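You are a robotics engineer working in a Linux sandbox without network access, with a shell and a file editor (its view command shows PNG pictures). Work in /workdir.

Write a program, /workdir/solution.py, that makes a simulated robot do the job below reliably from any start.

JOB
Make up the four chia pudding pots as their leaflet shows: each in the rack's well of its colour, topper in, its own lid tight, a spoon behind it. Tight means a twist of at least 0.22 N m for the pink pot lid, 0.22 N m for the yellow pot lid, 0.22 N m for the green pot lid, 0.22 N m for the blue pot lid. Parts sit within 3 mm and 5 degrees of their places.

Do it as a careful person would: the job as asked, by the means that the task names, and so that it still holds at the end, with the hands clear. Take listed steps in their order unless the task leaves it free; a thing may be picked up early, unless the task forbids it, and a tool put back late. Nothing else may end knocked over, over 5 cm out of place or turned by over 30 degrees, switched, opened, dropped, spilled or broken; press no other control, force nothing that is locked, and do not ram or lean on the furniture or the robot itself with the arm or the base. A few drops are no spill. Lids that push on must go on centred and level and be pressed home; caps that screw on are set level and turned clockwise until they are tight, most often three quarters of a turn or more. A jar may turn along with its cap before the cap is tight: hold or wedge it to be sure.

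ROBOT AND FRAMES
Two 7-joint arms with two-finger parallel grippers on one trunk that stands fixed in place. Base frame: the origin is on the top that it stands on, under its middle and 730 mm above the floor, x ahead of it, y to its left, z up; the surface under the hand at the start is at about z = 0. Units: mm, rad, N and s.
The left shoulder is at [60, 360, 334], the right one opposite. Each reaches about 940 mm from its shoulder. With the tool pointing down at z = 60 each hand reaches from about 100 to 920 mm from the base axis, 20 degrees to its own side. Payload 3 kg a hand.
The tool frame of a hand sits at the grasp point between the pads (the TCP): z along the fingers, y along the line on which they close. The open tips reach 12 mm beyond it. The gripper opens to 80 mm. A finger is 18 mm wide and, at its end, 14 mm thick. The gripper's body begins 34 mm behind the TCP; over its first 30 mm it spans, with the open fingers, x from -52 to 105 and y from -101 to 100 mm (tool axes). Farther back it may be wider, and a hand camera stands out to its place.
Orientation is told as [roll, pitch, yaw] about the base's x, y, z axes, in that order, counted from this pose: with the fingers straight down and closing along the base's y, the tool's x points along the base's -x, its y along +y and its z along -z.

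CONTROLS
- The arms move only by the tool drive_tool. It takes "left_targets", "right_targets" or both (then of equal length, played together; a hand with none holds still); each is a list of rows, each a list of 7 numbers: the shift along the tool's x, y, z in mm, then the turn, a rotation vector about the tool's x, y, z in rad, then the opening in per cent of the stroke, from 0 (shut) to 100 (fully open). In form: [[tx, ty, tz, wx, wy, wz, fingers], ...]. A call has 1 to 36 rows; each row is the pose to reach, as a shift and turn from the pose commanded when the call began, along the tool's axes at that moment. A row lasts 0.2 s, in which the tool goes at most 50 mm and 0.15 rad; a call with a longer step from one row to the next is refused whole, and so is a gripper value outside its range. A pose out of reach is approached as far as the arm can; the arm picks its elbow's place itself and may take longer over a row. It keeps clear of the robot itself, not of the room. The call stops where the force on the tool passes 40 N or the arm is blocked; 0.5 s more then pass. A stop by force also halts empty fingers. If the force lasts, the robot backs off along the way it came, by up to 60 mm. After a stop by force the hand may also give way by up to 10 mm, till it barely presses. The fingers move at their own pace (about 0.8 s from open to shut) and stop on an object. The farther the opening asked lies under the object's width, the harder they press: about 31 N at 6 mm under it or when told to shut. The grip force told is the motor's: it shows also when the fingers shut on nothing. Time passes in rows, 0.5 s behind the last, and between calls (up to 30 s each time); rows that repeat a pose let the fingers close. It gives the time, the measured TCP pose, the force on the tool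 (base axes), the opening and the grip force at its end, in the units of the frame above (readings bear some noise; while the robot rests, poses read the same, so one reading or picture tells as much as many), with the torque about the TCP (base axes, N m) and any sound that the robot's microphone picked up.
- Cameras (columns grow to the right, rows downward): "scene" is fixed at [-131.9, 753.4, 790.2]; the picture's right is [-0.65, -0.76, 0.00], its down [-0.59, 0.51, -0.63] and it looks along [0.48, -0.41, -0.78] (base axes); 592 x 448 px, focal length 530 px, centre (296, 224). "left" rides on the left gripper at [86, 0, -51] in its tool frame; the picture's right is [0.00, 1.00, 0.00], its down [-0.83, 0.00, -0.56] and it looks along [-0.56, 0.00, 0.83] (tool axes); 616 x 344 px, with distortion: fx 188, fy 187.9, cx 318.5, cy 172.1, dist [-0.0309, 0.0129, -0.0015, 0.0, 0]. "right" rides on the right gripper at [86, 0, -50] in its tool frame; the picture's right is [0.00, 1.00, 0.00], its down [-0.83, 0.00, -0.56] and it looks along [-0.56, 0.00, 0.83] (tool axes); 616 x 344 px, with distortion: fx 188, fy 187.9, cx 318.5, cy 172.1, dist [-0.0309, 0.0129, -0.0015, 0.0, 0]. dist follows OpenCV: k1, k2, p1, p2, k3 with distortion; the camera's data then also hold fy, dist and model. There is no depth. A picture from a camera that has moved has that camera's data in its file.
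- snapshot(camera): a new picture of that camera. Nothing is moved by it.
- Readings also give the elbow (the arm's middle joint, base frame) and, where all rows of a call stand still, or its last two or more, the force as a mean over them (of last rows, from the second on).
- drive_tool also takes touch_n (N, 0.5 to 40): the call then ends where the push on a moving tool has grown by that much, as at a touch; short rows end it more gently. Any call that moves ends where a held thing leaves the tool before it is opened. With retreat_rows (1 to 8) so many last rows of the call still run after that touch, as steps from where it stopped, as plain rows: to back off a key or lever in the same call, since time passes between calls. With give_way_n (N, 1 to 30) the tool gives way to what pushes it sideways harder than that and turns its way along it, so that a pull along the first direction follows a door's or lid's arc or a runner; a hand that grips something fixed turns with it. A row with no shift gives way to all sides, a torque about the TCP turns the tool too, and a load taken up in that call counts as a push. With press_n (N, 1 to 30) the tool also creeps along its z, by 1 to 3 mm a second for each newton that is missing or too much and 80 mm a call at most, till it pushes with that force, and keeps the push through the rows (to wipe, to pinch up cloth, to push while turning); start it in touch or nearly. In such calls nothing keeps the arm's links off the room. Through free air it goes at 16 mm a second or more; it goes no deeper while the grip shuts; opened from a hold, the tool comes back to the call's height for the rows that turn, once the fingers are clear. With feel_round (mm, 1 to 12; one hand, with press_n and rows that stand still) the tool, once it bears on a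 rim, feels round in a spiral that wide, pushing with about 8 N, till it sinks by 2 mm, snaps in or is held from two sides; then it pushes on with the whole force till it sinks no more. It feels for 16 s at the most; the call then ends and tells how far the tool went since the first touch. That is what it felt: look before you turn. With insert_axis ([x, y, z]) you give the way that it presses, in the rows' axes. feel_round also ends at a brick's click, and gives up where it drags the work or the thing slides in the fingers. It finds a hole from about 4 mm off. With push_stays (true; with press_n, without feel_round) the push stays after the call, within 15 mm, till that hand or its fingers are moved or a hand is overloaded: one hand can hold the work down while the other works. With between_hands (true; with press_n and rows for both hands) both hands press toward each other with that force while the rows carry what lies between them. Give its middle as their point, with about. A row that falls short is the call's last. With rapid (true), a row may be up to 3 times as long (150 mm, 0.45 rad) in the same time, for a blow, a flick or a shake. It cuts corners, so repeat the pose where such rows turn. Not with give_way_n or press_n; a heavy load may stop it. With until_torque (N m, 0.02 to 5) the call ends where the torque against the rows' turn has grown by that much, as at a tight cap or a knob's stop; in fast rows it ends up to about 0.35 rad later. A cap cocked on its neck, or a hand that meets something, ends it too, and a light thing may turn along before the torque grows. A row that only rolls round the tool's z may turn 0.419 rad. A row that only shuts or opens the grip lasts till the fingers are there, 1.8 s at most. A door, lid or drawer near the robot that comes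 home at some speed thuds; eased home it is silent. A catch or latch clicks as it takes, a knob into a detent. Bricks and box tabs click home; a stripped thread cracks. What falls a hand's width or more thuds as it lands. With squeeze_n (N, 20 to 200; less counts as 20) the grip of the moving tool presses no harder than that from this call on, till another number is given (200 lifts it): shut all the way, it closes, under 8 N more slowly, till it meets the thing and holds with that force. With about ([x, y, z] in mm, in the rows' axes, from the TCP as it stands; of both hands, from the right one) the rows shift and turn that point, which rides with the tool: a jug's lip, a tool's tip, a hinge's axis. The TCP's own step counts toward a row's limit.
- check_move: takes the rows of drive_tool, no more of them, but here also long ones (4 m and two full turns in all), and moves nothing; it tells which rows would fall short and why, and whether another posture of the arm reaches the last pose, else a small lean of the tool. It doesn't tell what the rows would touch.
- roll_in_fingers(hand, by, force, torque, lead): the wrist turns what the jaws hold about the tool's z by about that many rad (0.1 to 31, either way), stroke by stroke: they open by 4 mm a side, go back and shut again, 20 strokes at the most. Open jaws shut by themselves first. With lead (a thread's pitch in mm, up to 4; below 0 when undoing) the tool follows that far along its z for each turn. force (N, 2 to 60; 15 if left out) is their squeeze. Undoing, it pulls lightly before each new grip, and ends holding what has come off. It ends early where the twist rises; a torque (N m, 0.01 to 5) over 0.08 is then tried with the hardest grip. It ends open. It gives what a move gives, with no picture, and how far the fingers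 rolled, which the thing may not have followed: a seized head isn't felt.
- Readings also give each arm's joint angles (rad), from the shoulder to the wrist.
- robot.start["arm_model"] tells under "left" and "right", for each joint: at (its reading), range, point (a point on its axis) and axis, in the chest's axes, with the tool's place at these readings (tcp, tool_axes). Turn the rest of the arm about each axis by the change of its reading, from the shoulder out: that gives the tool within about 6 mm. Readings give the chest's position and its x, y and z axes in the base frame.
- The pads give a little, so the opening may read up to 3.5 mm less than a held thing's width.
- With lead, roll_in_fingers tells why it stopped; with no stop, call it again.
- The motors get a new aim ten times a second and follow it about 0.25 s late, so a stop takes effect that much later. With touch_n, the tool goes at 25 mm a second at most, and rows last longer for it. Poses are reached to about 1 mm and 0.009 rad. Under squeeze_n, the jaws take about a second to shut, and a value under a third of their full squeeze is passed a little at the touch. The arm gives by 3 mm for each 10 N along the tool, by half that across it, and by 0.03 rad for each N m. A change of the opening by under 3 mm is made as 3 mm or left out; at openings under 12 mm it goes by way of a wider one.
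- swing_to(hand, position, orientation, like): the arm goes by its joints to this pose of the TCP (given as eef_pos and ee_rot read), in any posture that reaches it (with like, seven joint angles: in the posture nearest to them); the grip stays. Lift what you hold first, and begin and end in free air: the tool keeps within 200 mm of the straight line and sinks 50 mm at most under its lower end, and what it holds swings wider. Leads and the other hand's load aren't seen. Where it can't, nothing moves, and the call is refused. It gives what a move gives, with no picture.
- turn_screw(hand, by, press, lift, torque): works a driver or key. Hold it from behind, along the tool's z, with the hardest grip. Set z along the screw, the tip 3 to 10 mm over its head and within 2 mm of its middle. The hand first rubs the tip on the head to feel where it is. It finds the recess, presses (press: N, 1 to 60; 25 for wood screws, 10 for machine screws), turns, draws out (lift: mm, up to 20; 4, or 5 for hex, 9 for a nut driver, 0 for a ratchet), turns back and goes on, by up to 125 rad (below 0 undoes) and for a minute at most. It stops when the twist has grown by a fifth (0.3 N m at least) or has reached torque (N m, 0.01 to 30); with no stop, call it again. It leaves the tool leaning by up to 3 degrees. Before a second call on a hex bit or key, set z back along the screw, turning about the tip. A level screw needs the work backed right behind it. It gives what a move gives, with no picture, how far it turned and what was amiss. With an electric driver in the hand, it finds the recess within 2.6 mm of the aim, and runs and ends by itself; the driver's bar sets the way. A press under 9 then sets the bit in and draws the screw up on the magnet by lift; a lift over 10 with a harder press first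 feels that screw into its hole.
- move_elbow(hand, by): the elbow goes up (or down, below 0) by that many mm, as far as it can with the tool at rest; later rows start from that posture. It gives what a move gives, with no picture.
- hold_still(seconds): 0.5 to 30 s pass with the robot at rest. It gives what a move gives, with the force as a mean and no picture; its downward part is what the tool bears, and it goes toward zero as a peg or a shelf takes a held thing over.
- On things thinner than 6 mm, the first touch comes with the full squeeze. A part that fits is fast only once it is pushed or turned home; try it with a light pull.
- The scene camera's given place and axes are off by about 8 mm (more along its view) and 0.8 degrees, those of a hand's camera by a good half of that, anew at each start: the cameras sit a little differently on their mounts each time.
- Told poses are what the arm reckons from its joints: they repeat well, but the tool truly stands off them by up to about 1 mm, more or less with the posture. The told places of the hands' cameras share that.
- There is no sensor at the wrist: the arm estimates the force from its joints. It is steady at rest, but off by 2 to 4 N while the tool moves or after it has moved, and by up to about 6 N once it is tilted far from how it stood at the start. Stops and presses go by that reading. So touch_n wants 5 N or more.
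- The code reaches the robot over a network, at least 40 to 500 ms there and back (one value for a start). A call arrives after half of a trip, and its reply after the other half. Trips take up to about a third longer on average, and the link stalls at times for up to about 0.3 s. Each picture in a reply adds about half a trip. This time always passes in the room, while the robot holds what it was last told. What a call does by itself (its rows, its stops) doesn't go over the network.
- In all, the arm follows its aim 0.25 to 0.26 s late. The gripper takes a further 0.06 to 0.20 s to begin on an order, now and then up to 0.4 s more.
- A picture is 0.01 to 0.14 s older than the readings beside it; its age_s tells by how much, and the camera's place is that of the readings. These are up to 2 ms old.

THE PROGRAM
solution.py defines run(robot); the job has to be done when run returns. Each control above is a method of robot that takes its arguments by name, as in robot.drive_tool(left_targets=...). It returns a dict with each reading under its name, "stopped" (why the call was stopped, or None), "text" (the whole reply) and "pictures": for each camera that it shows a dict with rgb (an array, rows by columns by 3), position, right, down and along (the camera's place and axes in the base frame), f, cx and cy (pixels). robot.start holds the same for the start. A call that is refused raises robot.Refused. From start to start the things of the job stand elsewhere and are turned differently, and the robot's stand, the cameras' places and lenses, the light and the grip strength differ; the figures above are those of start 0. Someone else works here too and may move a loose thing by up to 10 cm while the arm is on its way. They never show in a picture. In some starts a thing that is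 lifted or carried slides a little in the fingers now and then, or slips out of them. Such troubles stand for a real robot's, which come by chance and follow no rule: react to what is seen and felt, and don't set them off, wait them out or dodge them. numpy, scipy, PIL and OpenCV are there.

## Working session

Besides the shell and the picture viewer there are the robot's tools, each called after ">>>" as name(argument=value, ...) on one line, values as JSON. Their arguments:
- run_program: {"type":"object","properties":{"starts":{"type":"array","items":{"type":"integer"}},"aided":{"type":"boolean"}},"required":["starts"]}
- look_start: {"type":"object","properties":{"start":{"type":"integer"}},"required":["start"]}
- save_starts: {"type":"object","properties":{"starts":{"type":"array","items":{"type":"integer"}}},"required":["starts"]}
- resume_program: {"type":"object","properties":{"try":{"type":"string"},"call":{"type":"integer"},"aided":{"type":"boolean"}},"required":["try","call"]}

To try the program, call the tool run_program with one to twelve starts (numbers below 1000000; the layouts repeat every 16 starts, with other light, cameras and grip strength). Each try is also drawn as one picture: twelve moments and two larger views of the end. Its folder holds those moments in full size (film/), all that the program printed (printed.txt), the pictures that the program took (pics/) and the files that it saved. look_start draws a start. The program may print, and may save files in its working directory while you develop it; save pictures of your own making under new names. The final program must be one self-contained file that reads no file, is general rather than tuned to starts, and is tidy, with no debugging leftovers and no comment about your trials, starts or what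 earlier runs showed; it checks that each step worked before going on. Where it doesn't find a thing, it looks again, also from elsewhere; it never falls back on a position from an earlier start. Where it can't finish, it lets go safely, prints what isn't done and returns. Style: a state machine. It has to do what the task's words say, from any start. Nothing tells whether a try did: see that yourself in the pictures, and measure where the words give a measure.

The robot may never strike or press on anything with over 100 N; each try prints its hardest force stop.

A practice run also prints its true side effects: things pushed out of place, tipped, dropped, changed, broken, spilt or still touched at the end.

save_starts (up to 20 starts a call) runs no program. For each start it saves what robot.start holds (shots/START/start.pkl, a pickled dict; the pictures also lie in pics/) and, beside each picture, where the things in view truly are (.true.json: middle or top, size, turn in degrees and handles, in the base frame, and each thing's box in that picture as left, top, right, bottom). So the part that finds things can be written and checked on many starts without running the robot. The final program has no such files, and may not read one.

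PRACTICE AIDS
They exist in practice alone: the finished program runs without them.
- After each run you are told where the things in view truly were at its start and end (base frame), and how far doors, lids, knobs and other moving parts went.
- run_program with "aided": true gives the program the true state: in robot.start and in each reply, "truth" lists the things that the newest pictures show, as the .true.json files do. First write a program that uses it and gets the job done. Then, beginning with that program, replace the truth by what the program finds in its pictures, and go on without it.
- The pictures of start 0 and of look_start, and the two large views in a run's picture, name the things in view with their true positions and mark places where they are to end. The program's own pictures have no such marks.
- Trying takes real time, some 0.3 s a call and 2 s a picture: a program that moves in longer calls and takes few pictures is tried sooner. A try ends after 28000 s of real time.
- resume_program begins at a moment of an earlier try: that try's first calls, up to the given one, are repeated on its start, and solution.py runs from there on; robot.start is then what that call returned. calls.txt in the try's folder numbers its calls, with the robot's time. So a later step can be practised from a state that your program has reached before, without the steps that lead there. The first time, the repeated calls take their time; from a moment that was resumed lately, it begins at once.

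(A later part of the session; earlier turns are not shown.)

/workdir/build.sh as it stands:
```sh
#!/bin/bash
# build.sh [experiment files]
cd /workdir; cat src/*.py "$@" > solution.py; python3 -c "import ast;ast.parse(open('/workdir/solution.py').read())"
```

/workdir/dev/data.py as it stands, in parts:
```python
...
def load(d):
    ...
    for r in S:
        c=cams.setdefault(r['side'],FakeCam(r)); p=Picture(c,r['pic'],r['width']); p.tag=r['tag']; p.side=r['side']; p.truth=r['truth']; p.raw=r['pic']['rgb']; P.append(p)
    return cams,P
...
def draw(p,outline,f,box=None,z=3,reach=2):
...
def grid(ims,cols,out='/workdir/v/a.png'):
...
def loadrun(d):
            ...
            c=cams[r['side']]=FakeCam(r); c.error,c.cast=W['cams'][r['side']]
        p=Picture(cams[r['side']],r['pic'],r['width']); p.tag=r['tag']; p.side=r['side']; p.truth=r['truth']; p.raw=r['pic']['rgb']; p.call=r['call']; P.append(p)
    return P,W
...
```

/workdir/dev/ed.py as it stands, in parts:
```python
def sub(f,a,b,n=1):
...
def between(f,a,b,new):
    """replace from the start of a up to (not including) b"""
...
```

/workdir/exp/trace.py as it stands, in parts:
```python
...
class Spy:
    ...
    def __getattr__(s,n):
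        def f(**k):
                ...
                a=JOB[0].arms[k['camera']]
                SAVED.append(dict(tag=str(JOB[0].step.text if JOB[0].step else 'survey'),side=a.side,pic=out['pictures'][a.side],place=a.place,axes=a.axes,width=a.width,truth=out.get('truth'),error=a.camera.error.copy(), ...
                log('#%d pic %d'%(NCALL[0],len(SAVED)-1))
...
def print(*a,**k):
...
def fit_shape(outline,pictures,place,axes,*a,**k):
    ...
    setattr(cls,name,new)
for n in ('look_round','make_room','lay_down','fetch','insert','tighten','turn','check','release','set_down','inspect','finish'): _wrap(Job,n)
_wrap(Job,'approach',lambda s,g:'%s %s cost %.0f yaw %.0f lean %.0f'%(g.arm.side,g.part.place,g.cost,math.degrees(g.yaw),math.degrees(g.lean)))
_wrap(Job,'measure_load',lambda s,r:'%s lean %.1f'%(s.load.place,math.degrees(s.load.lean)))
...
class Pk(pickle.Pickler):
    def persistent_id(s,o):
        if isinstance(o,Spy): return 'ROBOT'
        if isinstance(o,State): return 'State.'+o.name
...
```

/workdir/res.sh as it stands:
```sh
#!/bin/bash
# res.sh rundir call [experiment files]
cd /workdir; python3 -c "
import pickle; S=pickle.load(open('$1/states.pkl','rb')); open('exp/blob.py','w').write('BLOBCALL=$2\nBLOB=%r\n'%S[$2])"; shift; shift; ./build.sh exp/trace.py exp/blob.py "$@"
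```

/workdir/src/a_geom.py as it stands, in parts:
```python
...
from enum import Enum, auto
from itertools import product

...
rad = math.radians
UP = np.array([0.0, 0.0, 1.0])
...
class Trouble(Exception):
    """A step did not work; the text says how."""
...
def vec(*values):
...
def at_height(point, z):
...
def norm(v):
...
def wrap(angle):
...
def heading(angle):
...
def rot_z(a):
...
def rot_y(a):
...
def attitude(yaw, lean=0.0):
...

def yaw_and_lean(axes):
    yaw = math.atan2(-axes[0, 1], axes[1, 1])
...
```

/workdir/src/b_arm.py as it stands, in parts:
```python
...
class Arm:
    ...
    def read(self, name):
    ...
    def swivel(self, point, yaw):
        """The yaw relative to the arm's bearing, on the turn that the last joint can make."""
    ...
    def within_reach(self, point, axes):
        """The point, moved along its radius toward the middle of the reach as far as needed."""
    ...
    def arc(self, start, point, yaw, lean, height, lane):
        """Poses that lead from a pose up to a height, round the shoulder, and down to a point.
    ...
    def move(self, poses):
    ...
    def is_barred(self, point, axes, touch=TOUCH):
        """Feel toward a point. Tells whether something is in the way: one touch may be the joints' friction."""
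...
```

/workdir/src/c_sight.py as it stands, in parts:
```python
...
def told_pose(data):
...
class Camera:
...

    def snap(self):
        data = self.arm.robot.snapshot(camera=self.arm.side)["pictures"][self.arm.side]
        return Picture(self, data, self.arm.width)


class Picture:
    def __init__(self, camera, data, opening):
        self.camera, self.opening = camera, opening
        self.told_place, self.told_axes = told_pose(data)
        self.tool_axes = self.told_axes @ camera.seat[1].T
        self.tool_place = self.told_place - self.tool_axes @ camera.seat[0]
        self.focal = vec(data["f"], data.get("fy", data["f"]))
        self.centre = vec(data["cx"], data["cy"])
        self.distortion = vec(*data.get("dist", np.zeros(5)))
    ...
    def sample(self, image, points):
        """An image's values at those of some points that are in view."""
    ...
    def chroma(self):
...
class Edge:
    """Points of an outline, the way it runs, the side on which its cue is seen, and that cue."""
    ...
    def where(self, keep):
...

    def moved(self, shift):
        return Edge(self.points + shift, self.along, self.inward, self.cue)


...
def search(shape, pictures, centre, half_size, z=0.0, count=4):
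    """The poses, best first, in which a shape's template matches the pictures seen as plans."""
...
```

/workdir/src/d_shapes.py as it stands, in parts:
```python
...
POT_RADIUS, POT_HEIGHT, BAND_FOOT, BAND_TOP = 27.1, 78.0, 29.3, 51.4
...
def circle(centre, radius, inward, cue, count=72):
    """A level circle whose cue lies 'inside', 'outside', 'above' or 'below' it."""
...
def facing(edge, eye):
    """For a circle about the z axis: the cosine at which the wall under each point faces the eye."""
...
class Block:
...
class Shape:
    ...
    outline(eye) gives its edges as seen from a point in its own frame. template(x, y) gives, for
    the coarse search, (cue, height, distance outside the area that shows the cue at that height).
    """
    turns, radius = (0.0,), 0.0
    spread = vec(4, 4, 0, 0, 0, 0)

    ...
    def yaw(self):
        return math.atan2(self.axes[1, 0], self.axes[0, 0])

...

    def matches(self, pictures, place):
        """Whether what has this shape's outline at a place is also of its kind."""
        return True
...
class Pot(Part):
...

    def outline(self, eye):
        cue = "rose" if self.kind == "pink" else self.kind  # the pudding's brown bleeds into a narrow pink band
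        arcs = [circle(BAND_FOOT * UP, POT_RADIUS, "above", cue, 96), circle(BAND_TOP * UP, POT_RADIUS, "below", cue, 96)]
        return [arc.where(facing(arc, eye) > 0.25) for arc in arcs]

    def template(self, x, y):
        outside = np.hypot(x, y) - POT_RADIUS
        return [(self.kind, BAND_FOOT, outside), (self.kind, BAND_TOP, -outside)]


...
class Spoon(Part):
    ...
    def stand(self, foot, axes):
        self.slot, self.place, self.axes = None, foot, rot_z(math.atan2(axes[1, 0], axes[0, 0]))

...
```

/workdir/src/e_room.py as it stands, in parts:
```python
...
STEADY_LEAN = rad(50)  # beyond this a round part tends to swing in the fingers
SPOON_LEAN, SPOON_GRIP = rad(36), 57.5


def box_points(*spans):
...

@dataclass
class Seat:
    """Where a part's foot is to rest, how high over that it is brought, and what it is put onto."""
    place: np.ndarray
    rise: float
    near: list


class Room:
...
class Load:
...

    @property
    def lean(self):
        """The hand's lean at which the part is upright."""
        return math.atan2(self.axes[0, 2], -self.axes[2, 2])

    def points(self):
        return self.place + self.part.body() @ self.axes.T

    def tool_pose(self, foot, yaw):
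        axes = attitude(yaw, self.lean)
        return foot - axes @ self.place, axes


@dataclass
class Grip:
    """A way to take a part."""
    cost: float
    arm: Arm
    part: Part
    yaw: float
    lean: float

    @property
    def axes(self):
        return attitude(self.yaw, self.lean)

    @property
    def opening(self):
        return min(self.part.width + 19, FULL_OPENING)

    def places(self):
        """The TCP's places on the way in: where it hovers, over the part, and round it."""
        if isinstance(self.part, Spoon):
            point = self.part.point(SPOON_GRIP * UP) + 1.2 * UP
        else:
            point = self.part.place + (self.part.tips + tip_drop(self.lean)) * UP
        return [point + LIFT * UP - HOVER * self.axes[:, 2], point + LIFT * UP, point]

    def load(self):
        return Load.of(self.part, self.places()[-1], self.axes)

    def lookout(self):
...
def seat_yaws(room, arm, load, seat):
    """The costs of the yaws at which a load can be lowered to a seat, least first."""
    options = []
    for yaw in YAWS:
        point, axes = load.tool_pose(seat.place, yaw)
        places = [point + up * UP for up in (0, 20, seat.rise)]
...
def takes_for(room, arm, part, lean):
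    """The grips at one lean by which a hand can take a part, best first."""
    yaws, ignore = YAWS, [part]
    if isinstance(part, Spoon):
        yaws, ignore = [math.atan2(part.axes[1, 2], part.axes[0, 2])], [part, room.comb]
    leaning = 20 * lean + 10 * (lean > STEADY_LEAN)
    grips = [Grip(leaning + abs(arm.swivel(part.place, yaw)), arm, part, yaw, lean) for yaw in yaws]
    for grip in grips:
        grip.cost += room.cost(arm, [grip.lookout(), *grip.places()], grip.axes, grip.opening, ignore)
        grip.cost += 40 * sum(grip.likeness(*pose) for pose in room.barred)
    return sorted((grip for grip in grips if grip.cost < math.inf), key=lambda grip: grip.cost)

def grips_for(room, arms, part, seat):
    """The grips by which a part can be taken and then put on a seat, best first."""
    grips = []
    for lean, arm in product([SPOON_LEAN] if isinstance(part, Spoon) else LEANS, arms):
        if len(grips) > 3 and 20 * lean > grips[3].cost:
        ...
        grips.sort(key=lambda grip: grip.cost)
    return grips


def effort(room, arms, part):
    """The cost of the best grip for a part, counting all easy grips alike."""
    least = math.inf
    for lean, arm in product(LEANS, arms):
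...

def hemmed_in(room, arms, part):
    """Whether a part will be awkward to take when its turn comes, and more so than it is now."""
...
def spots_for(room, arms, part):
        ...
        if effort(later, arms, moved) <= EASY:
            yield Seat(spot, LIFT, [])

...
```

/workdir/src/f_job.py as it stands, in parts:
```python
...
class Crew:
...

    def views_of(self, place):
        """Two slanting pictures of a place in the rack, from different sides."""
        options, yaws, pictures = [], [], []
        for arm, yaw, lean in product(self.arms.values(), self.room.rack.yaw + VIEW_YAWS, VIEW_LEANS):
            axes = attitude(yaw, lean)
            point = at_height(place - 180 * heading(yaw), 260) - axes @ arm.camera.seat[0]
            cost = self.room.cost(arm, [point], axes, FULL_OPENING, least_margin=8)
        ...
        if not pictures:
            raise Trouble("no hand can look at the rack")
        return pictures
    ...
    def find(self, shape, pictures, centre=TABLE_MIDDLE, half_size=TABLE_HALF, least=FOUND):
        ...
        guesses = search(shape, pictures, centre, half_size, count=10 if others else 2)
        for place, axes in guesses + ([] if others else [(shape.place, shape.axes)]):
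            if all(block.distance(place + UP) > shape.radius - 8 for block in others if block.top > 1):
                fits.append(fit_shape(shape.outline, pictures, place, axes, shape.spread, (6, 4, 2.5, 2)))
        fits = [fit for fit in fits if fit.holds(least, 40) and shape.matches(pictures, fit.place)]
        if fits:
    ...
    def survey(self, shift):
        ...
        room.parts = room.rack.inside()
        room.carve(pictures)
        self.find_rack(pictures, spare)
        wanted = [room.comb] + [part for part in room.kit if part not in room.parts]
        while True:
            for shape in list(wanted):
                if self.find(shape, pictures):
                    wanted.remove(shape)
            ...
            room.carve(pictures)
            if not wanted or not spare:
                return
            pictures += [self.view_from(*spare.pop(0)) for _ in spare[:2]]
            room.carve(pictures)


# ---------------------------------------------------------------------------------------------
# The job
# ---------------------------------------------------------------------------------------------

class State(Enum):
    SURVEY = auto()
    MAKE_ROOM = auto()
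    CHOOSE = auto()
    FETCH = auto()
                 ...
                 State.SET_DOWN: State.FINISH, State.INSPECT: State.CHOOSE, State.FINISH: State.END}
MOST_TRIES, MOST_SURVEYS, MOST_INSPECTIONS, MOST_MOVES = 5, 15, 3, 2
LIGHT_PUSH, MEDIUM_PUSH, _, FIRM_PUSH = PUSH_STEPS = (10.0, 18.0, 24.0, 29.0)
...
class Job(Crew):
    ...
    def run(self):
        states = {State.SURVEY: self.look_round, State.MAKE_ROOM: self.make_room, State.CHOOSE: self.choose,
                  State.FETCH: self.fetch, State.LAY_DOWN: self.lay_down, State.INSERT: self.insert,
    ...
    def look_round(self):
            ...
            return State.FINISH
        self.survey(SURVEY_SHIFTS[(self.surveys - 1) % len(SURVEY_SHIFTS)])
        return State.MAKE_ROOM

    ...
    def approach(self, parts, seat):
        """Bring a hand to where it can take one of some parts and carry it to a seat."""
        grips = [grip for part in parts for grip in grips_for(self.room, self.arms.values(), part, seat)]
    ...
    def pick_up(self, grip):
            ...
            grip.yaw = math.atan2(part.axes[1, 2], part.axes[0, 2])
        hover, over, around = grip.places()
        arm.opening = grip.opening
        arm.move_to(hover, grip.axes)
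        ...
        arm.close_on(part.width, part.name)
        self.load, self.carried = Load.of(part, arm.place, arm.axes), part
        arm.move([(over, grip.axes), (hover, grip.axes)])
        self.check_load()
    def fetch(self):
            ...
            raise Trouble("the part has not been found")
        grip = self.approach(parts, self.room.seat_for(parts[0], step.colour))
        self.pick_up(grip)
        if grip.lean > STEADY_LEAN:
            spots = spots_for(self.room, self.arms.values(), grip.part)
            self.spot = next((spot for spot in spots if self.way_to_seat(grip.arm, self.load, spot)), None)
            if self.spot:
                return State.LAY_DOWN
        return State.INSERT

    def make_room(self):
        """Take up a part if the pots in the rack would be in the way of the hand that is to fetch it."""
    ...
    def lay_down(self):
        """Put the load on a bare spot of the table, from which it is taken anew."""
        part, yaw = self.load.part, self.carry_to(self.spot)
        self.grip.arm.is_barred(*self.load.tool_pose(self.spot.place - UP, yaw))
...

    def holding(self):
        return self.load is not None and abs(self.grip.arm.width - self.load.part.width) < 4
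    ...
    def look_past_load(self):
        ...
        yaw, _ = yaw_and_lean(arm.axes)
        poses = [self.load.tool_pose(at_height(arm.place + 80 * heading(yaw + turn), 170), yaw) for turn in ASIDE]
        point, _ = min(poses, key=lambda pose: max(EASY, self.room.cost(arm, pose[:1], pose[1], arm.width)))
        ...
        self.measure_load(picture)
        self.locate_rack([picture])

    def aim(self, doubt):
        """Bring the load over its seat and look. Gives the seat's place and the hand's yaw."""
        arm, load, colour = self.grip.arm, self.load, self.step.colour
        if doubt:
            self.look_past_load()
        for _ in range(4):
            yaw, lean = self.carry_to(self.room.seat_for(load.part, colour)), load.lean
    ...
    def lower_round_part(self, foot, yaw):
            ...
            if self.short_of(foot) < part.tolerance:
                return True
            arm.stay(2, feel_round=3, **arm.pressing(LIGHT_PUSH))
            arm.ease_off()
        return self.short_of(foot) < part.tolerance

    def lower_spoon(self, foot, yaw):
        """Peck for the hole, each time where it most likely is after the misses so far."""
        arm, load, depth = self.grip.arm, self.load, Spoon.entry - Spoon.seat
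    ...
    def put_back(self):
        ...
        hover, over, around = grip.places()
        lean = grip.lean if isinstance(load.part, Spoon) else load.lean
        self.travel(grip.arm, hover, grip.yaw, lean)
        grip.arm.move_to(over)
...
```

View /workdir/v/b.png

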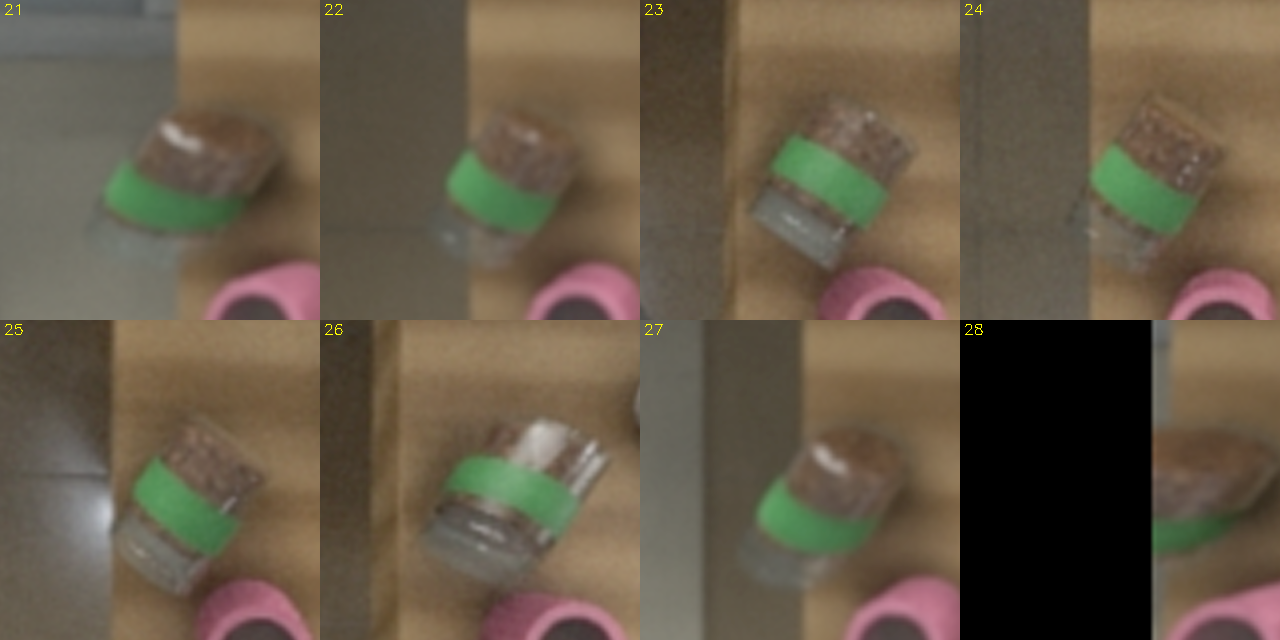

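View /workdir/v/a.png

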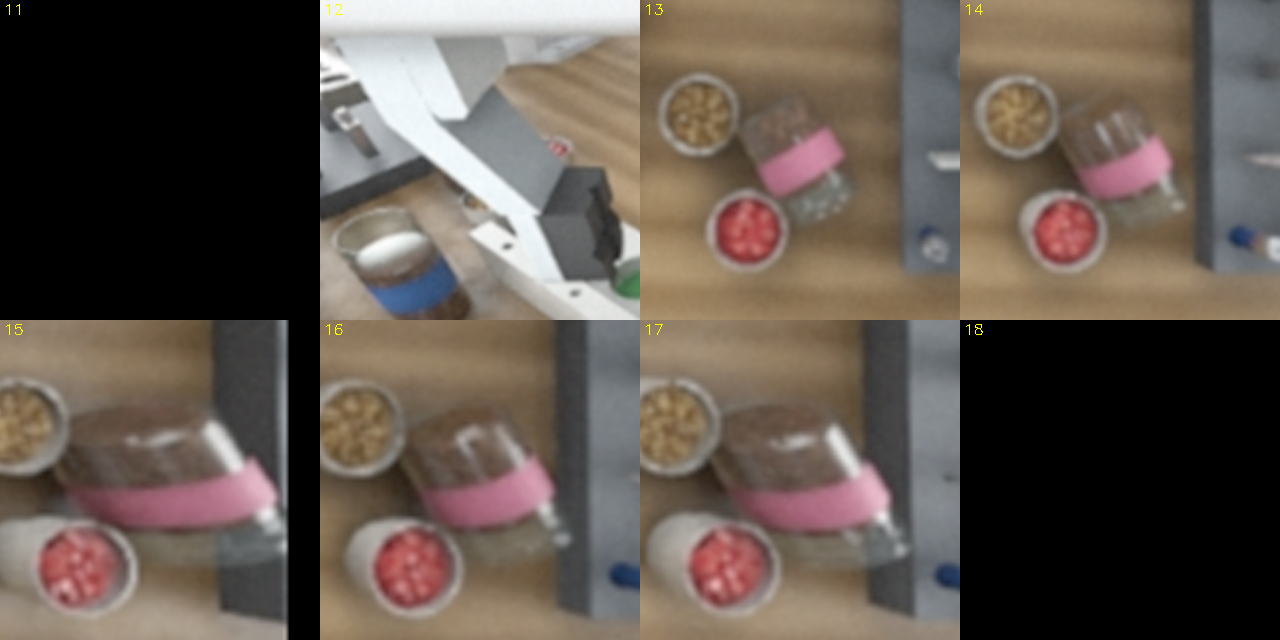

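```bash
cd /workdir && cp -r src src_v047 && cat > /tmp/e1.py <<'EOF'
exec(open('/workdir/dev/ed.py').read())
between(C,"    def snap(self):","        self.focal = vec(",'''    def snap(self):
        arm = self.arm
        arm.readings = arm.robot.snapshot(camera=arm.side)
        return Picture(self, arm.readings["pictures"][arm.side], arm.place, arm.width)


class Picture:
    def __init__(self, camera, data, tool_place, opening):
        self.camera, self.tool_place, self.opening = camera, tool_place, opening
        _, self.told_axes = told_pose(data)
        self.tool_axes = self.told_axes @ camera.seat[1].T
        self.told_place = tool_place + self.tool_axes @ camera.seat[0]
''')
sub(T,"place=a.place,axes=a.axes,width=a.width,","place=np.array(out[a.side+'_eef_pos'],float),axes=a.axes,width=a.width,")
sub(S,'''    def moved(self, shift):''','''    def moved(self, shift):''') if False else None
sub(C,'''    def moved(self, shift):
        return Edge(self.points + shift, self.along, self.inward, self.cue)
''','''    def moved(self, shift, axes=np.eye(3)):
        return Edge(self.points @ axes.T + shift, self.along @ axes.T, self.inward @ axes.T, self.cue)
''')
sub(S,'''    def outline(self, eye):
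        cue = "rose" if self.kind == "pink" else self.kind  # the pudding's brown bleeds into a narrow pink band
        arcs = [circle(BAND_FOOT * UP, POT_RADIUS, "above", cue, 96), circle(BAND_TOP * UP, POT_RADIUS, "below", cue, 96)]
        return [arc.where(facing(arc, eye) > 0.25) for arc in arcs]

    def template(self, x, y):
        outside = np.hypot(x, y) - POT_RADIUS
        return [(self.kind, BAND_FOOT, outside), (self.kind, BAND_TOP, -outside)]
''','''    @property
    def cue(self):
        """The band's colour; the pudding's brown bleeds into the pink one."""
        return "rose" if self.kind == "pink" else self.kind

    def outline(self, eye):
        arcs = [circle(z * UP, POT_RADIUS, side, self.cue, 96) for z, side in ((BAND_FOOT, "above"), (BAND_TOP, "below"))]
        return [arc.where(facing(arc, eye) > 0.25) for arc in arcs]

    def template(self, x, y):
        outside = np.hypot(x, y) - POT_RADIUS
        return [(self.kind, BAND_FOOT, outside), (self.kind, BAND_TOP, -outside)]


class FallenPot(Part):
    """A pot on its side. The origin lies under the middle of its band, and its x points to the mouth."""
    radius, width, tips, neck = POT_RADIUS, Pot.width, 15.0, 21.0
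    turns, spread = np.radians(np.arange(0, 360, 15)), vec(4, 4, 2, 0, 0, 0.2)
    foot, tipped = vec(-(BAND_FOOT + BAND_TOP) / 2, 0, POT_RADIUS), rot_y(math.pi / 2)

    def __init__(self, pot):
        super().__init__(f"fallen {pot.name}", pot.kind)
        self.pot = pot

    def take(self, fit):
        super().take(fit)
        self.pot.place, self.pot.axes = self.point(self.foot), self.axes @ self.tipped

    def outline(self, eye):
        eye = (eye - self.foot) @ self.tipped
        edges = self.pot.outline(eye) + flanks(POT_RADIUS, BAND_FOOT, BAND_TOP, eye, self.pot.cue)
        return [edge.moved(self.foot, self.tipped) for edge in edges]

    def matches(self, pictures, fit):
        """The end with the pudding is redder than the empty neck."""
        ends = [fit.place + np.array(list(product(side * np.arange(20, 33, 3), range(-12, 13, 4), [38]))) @ fit.axes.T
                for side in (-1, 1)]
        pudding, neck = (np.concatenate([p.sample(p.chroma()[..., 0], end) for p in pictures]) for end in ends)
        return min(len(pudding), len(neck)) > 10 and np.median(pudding) > np.median(neck)

    def template(self, x, y):
        return [(self.kind, 1.5 * POT_RADIUS, from_rectangle(x, y, BAND_TOP - BAND_FOOT, 2 * POT_RADIUS))]

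    def body(self):
        return self.foot + self.pot.body() @ self.tipped.T

    def blocks(self):
        return [Block(self.place, self.place[2] + 2 * POT_RADIUS, 0, (POT_HEIGHT / 2, POT_RADIUS), self.yaw)]
''')
sub(S,'''    def matches(self, pictures, place):
        """Whether what has this shape's outline at a place is also of its kind."""''','''    def matches(self, pictures, fit):
        """Whether what has this shape's outline in a fitted pose is also of its kind."""''')
sub(S,'''    def matches(self, pictures, place):
        points = place + np''','''    def matches(self, pictures, fit):
        points = fit.place + np''')
sub(J,"matches(pictures, fit.place)","matches(pictures, fit)",0)
EOF
python3 /tmp/e1.py && sed -i "s/Picture(c,r\['pic'\],r\['width'\])/Picture(c,r['pic'],r['place'],r['width'])/; s/Picture(cams\[r\['side'\]\],r\['pic'\],r\['width'\])/Picture(cams[r['side']],r['pic'],r['place'],r['width'])/" dev/data.py && cat > dev/t_fall.py <<'EOF'
exec(open('/workdir/dev/data.py').read())
import time
np.set_printoptions(precision=2,suppress=True)
ims=[]
for d,col,idx in (('runs/047_start1020','green',range(21,29)),('runs/047_start1024','pink',range(13,21))):
    P,W=loadrun(d); ps=[P[i] for i in idx]
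    f=FallenPot(Pot('p',col)); t=time.time()
    for place,axes in search(f,ps,TABLE_MIDDLE,TABLE_HALF,count=5):
        for ax in (axes,axes@rot_z(math.pi)):
            fit=fit_shape(f.outline,ps,place,ax,f.spread)
            ends=[fit.place + np.array(list(product(side * np.arange(20, 33, 3), range(-12, 13, 4), [38]))) @ fit.axes.T for side in (-1, 1)]
            v=[[np.median(p.sample(p.chroma()[...,0],e)) if len(p.sample(p.chroma()[...,0],e)) else np.nan for e in ends] for p in ps]
            print(col,fit.place,'yaw %.0f sup %.2f n %d'%(math.degrees(math.atan2(fit.axes[1,0],fit.axes[0,0])),fit.support,fit.count),f.matches(ps,fit),np.array(v)@[1,-1] if fit.support>.5 else '')
            if fit.support>.5 and f.matches(ps,fit) : ims+=[draw(p,f.outline,fit,z=320) for p in ps[:4]]
    print(time.time()-t)
grid(ims[:12],4)
EOF
python3 dev/t_fall.py
```

```text
green [273.72 390.16  -0.46] yaw 145 sup 0.84 n 654 True [0.25 0.21 0.22 0.17 0.2  0.   0.25  nan]
green [273.72 390.15  -0.44] yaw -35 sup 0.84 n 656 False [-0.25 -0.21 -0.22 -0.17 -0.2  -0.01 -0.25   nan]
green [ 511.01 -230.61   -0.07] yaw 14 sup 0.17 n 83 False 
green [ 510.94 -230.31   -0.07] yaw -165 sup 0.17 n 81 True 
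green [ 511.99 -256.58   -6.19] yaw 173 sup 0.27 n 122 True 
green [ 511.93 -256.77   -6.28] yaw -8 sup 0.27 n 120 False 
green [ 486.25 -261.44   -0.07] yaw 14 sup 0.20 n 86 True 
green [ 486.71 -261.04   -0.23] yaw -165 sup 0.21 n 93 False 
green [322.49   5.17  -0.06] yaw 142 sup 0.16 n 120 True 
green [322.47   5.22   0.  ] yaw -38 sup 0.16 n 120 False 
3.405093193054199
pink [293.66 -49.39  -1.09] yaw 31 sup 0.85 n 622 False [-0.22 -0.05  0.08  0.01  0.15   nan -0.08 -0.26]
pink [293.67 -49.39  -1.07] yaw -149 sup 0.85 n 621 True [ 0.22  0.05 -0.07 -0.01 -0.15   nan  0.08  0.26]
pink [ 94.29 501.97 -11.56] yaw 10 sup 0.29 n 215 False 
pink [ 94.41 501.8  -11.42] yaw -170 sup 0.28 n 208 True 
pink [136.1  494.76  -3.82] yaw -1 sup 0.09 n 63 True 
pink [136.38 494.99  -3.81] yaw 178 sup 0.09 n 66 True 
pink [310.71 375.42  -1.07] yaw 132 sup 0.14 n 107 False 
pink [310.52 375.56  -1.07] yaw -48 sup 0.14 n 105 True 
pink [578.03 276.26  -0.55] yaw -3 sup 0.15 n 64 False 
pink [578.18 276.21  -0.69] yaw 178 sup 0.15 n 63 True 
3.147477626800537
```

```bash
cd /workdir && cat > /tmp/e2.py <<'EOF'
exec(open('/workdir/dev/ed.py').read())
sub(S,'''    turns, radius = (0.0,), 0.0
''','''    turns, twins, radius = (0.0,), (0.0,), 0.0
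''')
sub(S,'''    the coarse search, (cue, height, distance outside the area that shows the cue at that height).
''','''    the coarse search over its turns, (cue, height, distance outside the area that shows the cue at
    that height). Twins are the turns that the template does not tell apart.
''')
between(S,"    radius, width, tips, neck = POT_RADIUS","    def outline(self, eye):\n        eye = (eye - self.foot)",'''    radius, width, tips, neck = POT_RADIUS, Pot.width, 15.0, 21.0
    turns, twins, spread = np.radians(np.arange(0, 180, 15)), (0.0, math.pi), vec(4, 4, 2, 0, 0, 0.2)
    foot, tipped = vec(-(BAND_FOOT + BAND_TOP) / 2, 0, POT_RADIUS), rot_y(math.pi / 2)

    def __init__(self, pot):
        super().__init__(f"fallen {pot.name}", pot.kind)
        self.pot = pot

    def posed_pot(self):
        self.pot.place, self.pot.axes = self.point(self.foot), self.axes @ self.tipped
        return self.pot

''')
# room
sub(R,'''    """Where a part's foot is to rest, how high over that it is brought, and what it is put onto."""
    place: np.ndarray
    rise: float
    near: list
''','''    """Where a part's foot is to rest, how high over that it is brought, what it is put onto, and its yaw if any."""
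    place: np.ndarray
    rise: float = LIFT
    near: tuple = ()
    yaw: float = None
''')
sub(R,"yield Seat(spot, LIFT, [])","yield Seat(spot)")
sub(R,'''SPOON_LEAN, SPOON_GRIP = rad(36), 57.5
''','''SPOON_LEAN, SPOON_GRIP = rad(36), 57.5
TURNING_LEANS, RIGHTING_LEANS, SHALLOW = LEANS[:5], LEANS[5:], 8.0
''')
sub(R,'''    yaw: float
    lean: float

    @property
    def axes(self):
        return attitude(self.yaw, self.lean)
''','''    yaw: float
    lean: float
    raised: float = 0.0

    @property
    def axes(self):
        return attitude(self.yaw, self.lean)

    @property
    def rights(self):
        """Whether it takes a fallen pot by the neck, so as to stand it up."""
        return isinstance(self.part, FallenPot) and self.lean in RIGHTING_LEANS
''')
sub(R,'''            point = self.part.place + (self.part.tips + tip_drop(self.lean)) * UP
''','''            height = self.part.tips + self.raised + tip_drop(self.lean)
            point = self.part.point(vec(FallenPot.neck * self.rights, 0, height))
''')
sub(R,'''    def load(self):
        return Load.of(self.part, self.places()[-1], self.axes)
''','''    def load(self, pose=None):
        """The part as it lies in the hand, which is in the planned pose unless another is given."""
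        return Load.of(self.part.posed_pot() if self.rights else self.part, *(pose or (self.places()[-1], self.axes)))
''')
sub(R,'''    options = []
    for yaw in YAWS:
        point, axes = load.tool_pose(seat.place, yaw)''','''    options = []
    for yaw in YAWS if seat.yaw is None else [seat.yaw - yaw_of(attitude(0, load.lean) @ load.axes)]:
        point, axes = load.tool_pose(seat.place, yaw)''')
sub(G,'''def yaw_and_lean(axes):''','''def yaw_of(axes, axis=0):
    return math.atan2(axes[1, axis], axes[0, axis])


def yaw_and_lean(axes):''')
sub(S,"return math.atan2(self.axes[1, 0], self.axes[0, 0])","return yaw_of(self.axes)")
sub(S,"rot_z(math.atan2(axes[1, 0], axes[0, 0]))","rot_z(yaw_of(axes))")
between(R,"    yaws, ignore = YAWS, [part]","    for grip in grips:\n        grip.cost += room.cost",'''    yaws, raises, ignore = YAWS, [0.0], [part]
    if isinstance(part, Spoon):
        yaws, ignore = [yaw_of(part.axes, 2)], [part, room.comb]
    if isinstance(part, FallenPot):
        yaws, raises = ([part.yaw], raises) if lean in RIGHTING_LEANS else ([part.yaw, part.yaw + math.pi], [0.0, SHALLOW])
    leaning = 20 * lean + 10 * (lean > STEADY_LEAN)
    grips = [Grip(leaning + abs(arm.swivel(part.place, yaw)) + 3 * raised, arm, part, yaw, lean, raised)
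             for yaw, raised in product(yaws, raises)]
''')
between(R,"    grips = []\n    for lean, arm in product([SPOON_LEAN]","def hemmed_in",'''    grips, leans = [], [SPOON_LEAN] if isinstance(part, Spoon) else LEANS
    if isinstance(part, FallenPot):
        leans = RIGHTING_LEANS if seat.yaw is None else TURNING_LEANS
    for lean, arm in product(leans, arms):
        if len(grips) > 3 and 20 * lean > grips[3].cost:
            break
        seats = None
        for grip in takes_for(room, arm, part, lean)[:12:3 if seat.yaw is None else 1]:
            if seats is None or seat.yaw is not None:
                seats = seat_yaws(room, arm, grip.load(), seat)
            grips += [replace(grip, cost=grip.cost + cost) for cost, _ in seats[:1]]
        grips.sort(key=lambda grip: grip.cost)
    return grips


def effort(room, arms, part, leans=LEANS):
    """The cost of the best grip for a part, counting all easy grips alike."""
    least = math.inf
    for lean, arm in product(leans, arms):
        if least > EASY:
            least = min([least] + [grip.cost for grip in takes_for(room, arm, part, lean)])
    return max(least, EASY)


''')
sub(R,'''@dataclass
class Sweep:''','''def remedies(room, arms, fallen):
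    """Moves, as (extra cost, part, seat): stand a fallen pot up, lay it down better, or take a neighbour away."""
    for spot in islice(spots_for(room, arms, fallen.pot), 5):
        yield 0, fallen, spot
    moved, beds = copy.copy(fallen), []
    rest = copy.copy(room)
    rest.parts = [part for part in room.parts if part is not fallen]
    for spot, yaw in product(rest.bare_spots(arms)[:16:2], YAWS[::3]):
        moved.place, moved.axes = spot, rot_z(yaw)
        if rest.clearance(moved.point(moved.body())) > 5:
            beds.append((effort(rest, arms, moved, RIGHTING_LEANS), Seat(spot, yaw=yaw)))
    for cost, bed in sorted(beds, key=lambda option: option[0])[:12]:
        yield cost + 10, fallen, bed
    for part in room.parts:
        if isinstance(part, (Pot, Topper, Lid)) and fallen.blocks()[0].distance(part.place + UP) < part.radius + 30:
            if part not in room.rack.inside():
                yield from ((60, part, spot) for spot in islice(spots_for(room, arms, part), 2))


@dataclass
class Sweep:''')
sub(G,"from itertools import product","from itertools import islice, product")
# job
sub(J,'''    def views_of(self, place):
        """Two slanting pictures of a place in the rack, from different sides."""
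''','''    def views_of(self, place, away=180, leans=VIEW_LEANS):
        """Two pictures of a place, from so far away to different sides."""
''')
sub(J,"self.room.rack.yaw + VIEW_YAWS, VIEW_LEANS):","self.room.rack.yaw + VIEW_YAWS, leans):")
sub(J,"place - 180 * heading(yaw)","place - away * heading(yaw)")
sub(J,'''raise Trouble("no hand can look at the rack")''','''raise Trouble("no hand can go to look")''')
sub(J,'''        for place, axes in guesses + ([] if others else [(shape.place, shape.axes)]):
            if all(block.distance(place + UP) > shape.radius - 8 for block in others if block.top > 1):
                fits.append(fit_shape(shape.outline, pictures, place, axes, shape.spread, (6, 4, 2.5, 2)))
''','''        for place, axes in guesses + ([] if others else [(shape.place, shape.axes)]):
            if all(block.distance(place + UP) > shape.radius - 8 for block in others if block.top > 1):
                fits += [fit_shape(shape.outline, pictures, place, rot_z(turn) @ axes, shape.spread) for turn in shape.twins]
''')
sub(J,'''            room.carve(pictures)
            if not wanted or not spare:
                return
            pictures += [self.view_from(*spare.pop(0)) for _ in spare[:2]]
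            room.carve(pictures)
''','''            if not wanted or not spare:
                break
            room.carve(pictures)
            pictures += [self.view_from(*spare.pop(0)) for _ in spare[:2]]
            room.carve(pictures)
        room.parts += [fallen for fallen in (FallenPot(pot) for pot in wanted if isinstance(pot, Pot))
                       if self.find(fallen, pictures)]
        room.carve(pictures)
''')
sub(J,'''    SURVEY = auto()
''','''    SURVEY = auto()
    STAND_UP = auto()
''')
sub(J,"states = {State.SURVEY: self.look_round, State.MAKE_ROOM","states = {State.SURVEY: self.look_round, State.STAND_UP: self.stand_up,\n                  State.MAKE_ROOM")
sub(J,'''% len(SURVEY_SHIFTS)])
        return State.MAKE_ROOM''','''% len(SURVEY_SHIFTS)])
        return State.STAND_UP''')
sub(J,"MOST_MOVES = 5, 15, 3, 2","MOST_MOVES, MOST_REMEDIES = 5, 15, 3, 2, 8")
between(J,"        if isinstance(part, Spoon):\n            if not self.confirm(part, [picture]):","        hover, over, around = grip.places()\n        arm.opening",'''        if isinstance(part, Spoon):
            if not self.confirm(part, [picture]):
                self.room.comb.spoons.remove(part)
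                raise Trouble("the spoon is not in its slot")
            grip.yaw = yaw_of(part.axes, 2)
        if isinstance(part, FallenPot):
            grip.yaw += wrap(2 * (part.yaw - grip.yaw)) / 2
''')
sub(J,'''        self.load, self.carried = Load.of(part, arm.place, arm.axes), part
''','''        self.load = grip.load(arm.pose)
        self.carried = self.room.parts[self.room.parts.index(part)] = self.load.part
''')
sub(J,'''    def make_room(self):''','''    def stand_up(self):
        """Look at a fallen pot from above, and take up what has to be moved so that it stands again."""
        room, arms = self.room, self.arms.values()
        self.step = self.grip = self.carried = None
        for fallen in (part for part in room.parts if isinstance(part, FallenPot) and part.pot.moves < MOST_REMEDIES):
            fallen.pot.moves += 1
            if not self.find(fallen, self.views_of(fallen.place, 30, [LOOKING_DOWN]), fallen.place, vec(60, 60)):
                raise Trouble(f"the {fallen.name} is not where it was")
            moves = [(extra + grip.cost, part, seat) for extra, part, seat in remedies(room, arms, fallen)
                     for grip in grips_for(room, arms, part, seat)[:1]]
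            for _, part, self.spot in sorted(moves, key=lambda move: move[0])[:8]:
                if self.approach([part], self.spot):
                    self.pick_up()
                    return State.LAY_DOWN
        return State.MAKE_ROOM

    def make_room(self):''')
sub(J,'''        """Bring a hand to where it can take one of some parts and carry it to a seat."""''','''        """Bring a hand to where it can take one of some parts and carry it to a seat. Tells whether one can."""''')
sub(J,'''                    return grip
        raise Trouble(f"no hand can take the {parts[0].name}")

    def pick_up(self, grip):
        arm, part = grip.arm, grip.part
''','''                    return True
        return False

    def pick_up(self):
        grip = self.grip
        arm, part = grip.arm, grip.part
''')
sub(J,'''        grip = self.approach(parts, self.room.seat_for(parts[0], step.colour))
        self.pick_up(grip)
        if grip.lean > STEADY_LEAN:
            spots = spots_for(self.room, self.arms.values(), grip.part)
            self.spot = next((spot for spot in spots if self.way_to_seat(grip.arm, self.load, spot)), None)
''','''        if not self.approach(parts, self.room.seat_for(parts[0], step.colour)):
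            raise Trouble(f"no hand can take the {parts[0].name}")
        self.pick_up()
        if self.grip.lean > STEADY_LEAN:
            spots = spots_for(self.room, self.arms.values(), self.load.part)
            self.spot = next((spot for spot in spots if self.way_to_seat(self.grip.arm, self.load, spot)), None)
''')
sub(J,'''            if self.spot:
                part.moves += 1
                self.pick_up(self.approach([part], self.spot))
                return State.LAY_DOWN
''','''            if self.spot and self.approach([part], self.spot):
                part.moves += 1
                self.pick_up()
                return State.LAY_DOWN
''')
between(J,"        part, yaw = self.load.part, self.carry_to(self.spot)","    def holding(self):",'''        arm, part, yaw = self.grip.arm, self.load.part, self.carry_to(self.spot)
        if self.grip.rights:
            self.measure_load(arm.camera.snap())
            yaw = self.carry_to(self.spot)
        arm.is_barred(*self.load.tool_pose(self.spot.place - UP, yaw))
        self.let_go()
        part.place, part.axes, self.carried = self.spot.place, rot_z(self.spot.yaw or 0), None
        if not self.find(part, [arm.camera.snap()], part.place, vec(40, 40)) and self.grip.rights:
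            raise Trouble(f"the {part.name} does not stand")
        return State.CHOOSE if self.step else State.STAND_UP

''')
sub(J,"        lean = grip.lean if isinstance(load.part, Spoon) else load.lean\n","        lean = grip.lean if isinstance(load.part, Spoon) or grip.rights else load.lean\n")
sub(J,'''        if doubt:
            self.look_past_load()
''','''        if doubt and not isinstance(load.part, Spoon):
            self.look_past_load()
''')
sub(T,"for n in ('look_round',","for n in ('look_round','stand_up',")
sub(T,"lambda s,g:'%s %s cost %.0f yaw %.0f lean %.0f'%(g.arm.side,g.part.place,g.cost,math.degrees(g.yaw),math.degrees(g.lean)))","lambda s,r:'%s %s %s cost %.0f yaw %.0f lean %.0f'%((g:=s.grip).arm.side,g.part.name,g.part.place,g.cost,math.degrees(g.yaw),math.degrees(g.lean)) if r else 'NONE')")
sub(T,"        if isinstance(o,Spy): return 'ROBOT'","        if isinstance(o,Spy): return 'ROBOT'") 
EOF
python3 /tmp/e2.py && ./build.sh exp/trace.py && grep -n "STATE" runs/047_start1020/log.txt | head -5; grep -n "STATE" runs/047_start1024/log.txt | head -3
```

```text
71:STATE 48
119:STATE 77
151:STATE 96
231:STATE 152
265:STATE 173
62:STATE 46
149:STATE 109
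183:STATE 131
```

```bash
cd /workdir && cat > /tmp/e3.py <<'EOF'
exec(open('/workdir/dev/ed.py').read())
sub(J,"        if doubt and not isinstance(load.part, Spoon):\n","        if doubt:\n")
between(J,"        poses = [self.load.tool_pose(at_height(arm.place + 80","        self.locate_rack([picture])\n\n    def aim",'''        lean = max(self.load.lean, 0)
        axes = attitude(yaw, lean)
        points = [at_height(arm.place + 80 * heading(yaw + turn), 170 + norm(self.load.place)) for turn in ASIDE]
        point = min(points, key=lambda p: max(EASY, self.room.cost(arm, [p], axes, arm.width)))
        self.travel(arm, arm.within_reach(point, axes), yaw, lean)
        picture = arm.camera.snap()
        self.measure_load(picture)
''')
EOF
python3 /tmp/e3.py; cat exp/n2.py; cat > exp/fall.py <<'EOF'

def experiment(job):
    # survey, stand up, then stop at the first CHOOSE after the pot is in
    Job.look_round=LR
    ch=Job.choose; n=[0]
    def choose(self):
        n[0]+=1
        return State.END if n[0]>NCH else ch(self)
    Job.choose=choose
    for s in job.steps: s.tries=0
    job.surveys=0
    job.run()
LR=Job.look_round; NCH=1
EOF
./res.sh runs/047_start1020 152 exp/fall.py
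```

```text
_ch2=Job.choose; NCH=[0]
def _stop(self):
    NCH[0]+=1
    if NCH[0]>2: return State.END
    return _ch2(self)
Job.choose=_stop
```

>>> resume_program(try="047_start1020", call=152, aided=true)

```text
start 1020: the program ran to its end; ended at 362 s after 4 calls; force stops 0; side effects: none; picture: runs/048_start1020/film.png
truly, at the start (base frame, mm): white pot rack middle [336.0, 51.0, 20.0], turned -90.0 degrees; pink pudding pot middle [381.0, -257.0, 39.0], turned -86.0 degrees; bamboo spoon middle [471.0, 119.0, 20.0], turned 90.0 degrees; yellow pudding pot middle [483.0, 253.0, 39.0], turned -95.0 degrees; granola topper middle [184.0, 194.0, 13.0], turned -105.0 degrees; bamboo spoon middle [471.0, 73.0, 20.0], turned 90.0 degrees; green pudding pot middle [347.0, 352.0, 39.0], turned -102.0 degrees; strawberry topper middle [329.0, 271.0, 13.0], turned -79.0 degrees; bamboo spoon middle [471.0, 27.0, 20.0], turned 90.0 degrees; blue pudding pot middle [462.0, -135.0, 39.0], turned -97.0 degrees; granola topper middle [319.0, -165.0, 13.0], turned -95.0 degrees; bamboo spoon middle [471.0, -19.0, 20.0], turned 90.0 degrees; pink pot lid middle [193.0, 352.0, 14.0], turned -54.0 degrees; yellow pot lid middle [206.0, -96.0, 14.0], turned 174.0 degrees; green pot lid middle [504.0, -256.0, 14.0], turned -96.0 degrees; blue pot lid middle [522.0, 368.0, 14.0], turned -89.0 degrees
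truly, at the end (base frame, mm): white pot rack middle [336.0, 51.0, 20.0], turned -90.0 degrees; pink pudding pot middle [321.0, 181.0, 45.0], turned -126.0 degrees; strawberry topper middle [133.0, -224.0, 13.0], turned -61.0 degrees; bamboo spoon middle [471.0, 119.0, 20.0], turned 90.0 degrees; yellow pudding pot middle [320.0, 94.0, 45.0], turned -45.0 degrees; granola topper middle [184.0, 194.0, 13.0], turned -105.0 degrees; bamboo spoon middle [471.0, 73.0, 20.0], turned 90.0 degrees; green pudding pot middle [276.0, 390.0, 27.0], turned -124.0 degrees; strawberry topper middle [329.0, 271.0, 13.0], turned -79.0 degrees; bamboo spoon middle [471.0, 27.0, 20.0], turned 90.0 degrees; blue pudding pot middle [462.0, -135.0, 39.0], turned -97.0 degrees; granola topper middle [319.0, -165.0, 13.0], turned -95.0 degrees; bamboo spoon middle [471.0, -19.0, 20.0], turned 90.0 degrees; pink pot lid middle [193.0, 352.0, 14.0], turned -54.0 degrees; yellow pot lid middle [206.0, -96.0, 14.0], turned 174.0 degrees; green pot lid middle [504.0, -256.0, 14.0], turned -96.0 degrees
adings = arm.robot.snapshot(camera=arm.side)
                   ~~~~~~~~~~~~~~~~~~^^^^^^^^^^^^^^^^^
  File "solution.py", line 2035, in f
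    SAVED.append(dict(tag=str(JOB[0].step.text if JOB[0].step else 'survey'),side=a.side,pic=out['pictures'][a.side],place=np.array(out[a.side+'_eef_pos'],float),axes=a.axes,width=a.width,truth=out.get('truth'),error=a.camera.error.copy(),cast=a.camera.cast.copy(),call=NCALL[0]))
                                                                                                                                    ~~~^^^^^^^^^^^^^^^^^^^
KeyError: 'right_eef_pos'
```

```bash
cd /workdir && cat > /tmp/e4.py <<'EOF'
exec(open('/workdir/dev/ed.py').read())
sub(C,'''        arm.readings = arm.robot.snapshot(camera=arm.side)
        return Picture(self, arm.readings["pictures"][arm.side], arm.place, arm.width)
''','''        return Picture(self, arm.robot.snapshot(camera=arm.side)["pictures"][arm.side], arm.place, arm.width)
''')
sub(T,"place=np.array(out[a.side+'_eef_pos'],float),axes","place=a.place,axes")
EOF
python3 /tmp/e4.py; cat > dev/t_bias.py <<'EOF'
exec(open('/workdir/dev/data.py').read())
np.set_printoptions(precision=2,suppress=True)
for d in sys.argv[1:]:
    S=pickle.load(open(d+'/saved.pkl','rb'))
    for side in('left','right'):
        R_=[r for r in S if r['side']==side]
        A=np.vstack([np.hstack([r['axes'],np.eye(3)]) for r in R_]); b=np.concatenate([told_pose(r['pic'])[0]-r['place'] for r in R_])
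        x=np.linalg.lstsq(A,b,rcond=None)[0]; e=(A@x-b).reshape(-1,3)
        print(d[-9:],side,len(R_),x,'rms',e.std(0),'max',abs(e).max(0))
EOF
python3 dev/t_bias.py runs/047_start1019 runs/047_start1021 runs/047_start1022;  ./res.sh runs/047_start1020 152 exp/fall.py
```

```text
start1019 left 70 [ 86.18   0.02 -50.49  -0.22  -0.43   0.91] rms [0.18 0.18 0.17] max [0.49 0.51 0.48]
start1019 right 32 [ 86.21  -0.   -50.46   0.54   1.27  -0.08] rms [0.15 0.15 0.16] max [0.25 0.34 0.38]
start1021 left 78 [ 86.2   -0.01 -50.4    0.26   0.24   0.73] rms [0.16 0.15 0.16] max [0.69 0.4  0.45]
start1021 right 10 [ 86.26   0.02 -50.93  -0.79  -0.65  -0.54] rms [0.19 0.13 0.12] max [0.31 0.2  0.26]
start1022 left 77 [ 86.18  -0.01 -50.45   0.26  -0.28   0.86] rms [0.18 0.19 0.17] max [0.48 0.5  0.52]
start1022 right 13 [ 86.27  -0.01 -50.46  -0.74   0.92  -0.12] rms [0.15 0.11 0.14] max [0.23 0.24 0.25]
```

>>> resume_program(try="047_start1020", call=152, aided=true)

```text
start 1020: the program ran to its end; ended at 616 s after 104 calls; force stops 0; side effects: none; picture: runs/049_start1020/film.png
truly, at the start (base frame, mm): white pot rack middle [336.0, 51.0, 20.0], turned -90.0 degrees; pink pudding pot middle [381.0, -257.0, 39.0], turned -86.0 degrees; bamboo spoon middle [471.0, 119.0, 20.0], turned 90.0 degrees; yellow pudding pot middle [483.0, 253.0, 39.0], turned -95.0 degrees; granola topper middle [184.0, 194.0, 13.0], turned -105.0 degrees; bamboo spoon middle [471.0, 73.0, 20.0], turned 90.0 degrees; green pudding pot middle [347.0, 352.0, 39.0], turned -102.0 degrees; strawberry topper middle [329.0, 271.0, 13.0], turned -79.0 degrees; bamboo spoon middle [471.0, 27.0, 20.0], turned 90.0 degrees; blue pudding pot middle [462.0, -135.0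, 39.0], turned -97.0 degrees; granola topper middle [319.0, -165.0, 13.0], turned -95.0 degrees; bamboo spoon middle [471.0, -19.0, 20.0], turned 90.0 degrees; pink pot lid middle [193.0, 352.0, 14.0], turned -54.0 degrees; yellow pot lid middle [206.0, -96.0, 14.0], turned 174.0 degrees; green pot lid middle [504.0, -256.0, 14.0], turned -96.0 degrees; blue pot lid middle [522.0, 368.0, 14.0], turned -89.0 degrees
truly, at the end (base frame, mm): white pot rack middle [336.0, 51.0, 20.0], turned -90.0 degrees; pink pudding pot middle [321.0, 181.0, 45.0], turned -126.0 degrees; strawberry topper middle [133.0, -224.0, 13.0], turned -61.0 degrees; bamboo spoon middle [471.0, 119.0, 20.0], turned 90.0 degrees; yellow pudding pot middle [320.0, 94.0, 45.0], turned -45.0 degrees; granola topper middle [184.0, 194.0, 13.0], turned -105.0 degrees; bamboo spoon middle [471.0, 73.0, 20.0], turned 90.0 degrees; green pudding pot middle [320.0, 8.0, 45.0], turned -3.0 degrees; strawberry topper middle [329.0, 271.0, 13.0], turned -79.0 degrees; bamboo spoon middle [471.0, 27.0, 20.0], turned 90.0 degrees; blue pudding pot middle [462.0, -135.0, 39.0], turned -97.0 degrees; granola topper middle [319.0, -165.0, 13.0], turned -95.0 degrees; bamboo spoon middle [471.0, -19.0, 20.0], turned 90.0 degrees; pink pot lid middle [193.0, 352.0, 14.0], turned -54.0 degrees; yellow pot lid middle [206.0, -96.0, 14.0], turned 174.0 degrees; green pot lid middle [504.0, -256.0, 14.0], turned -96.0 degrees
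```

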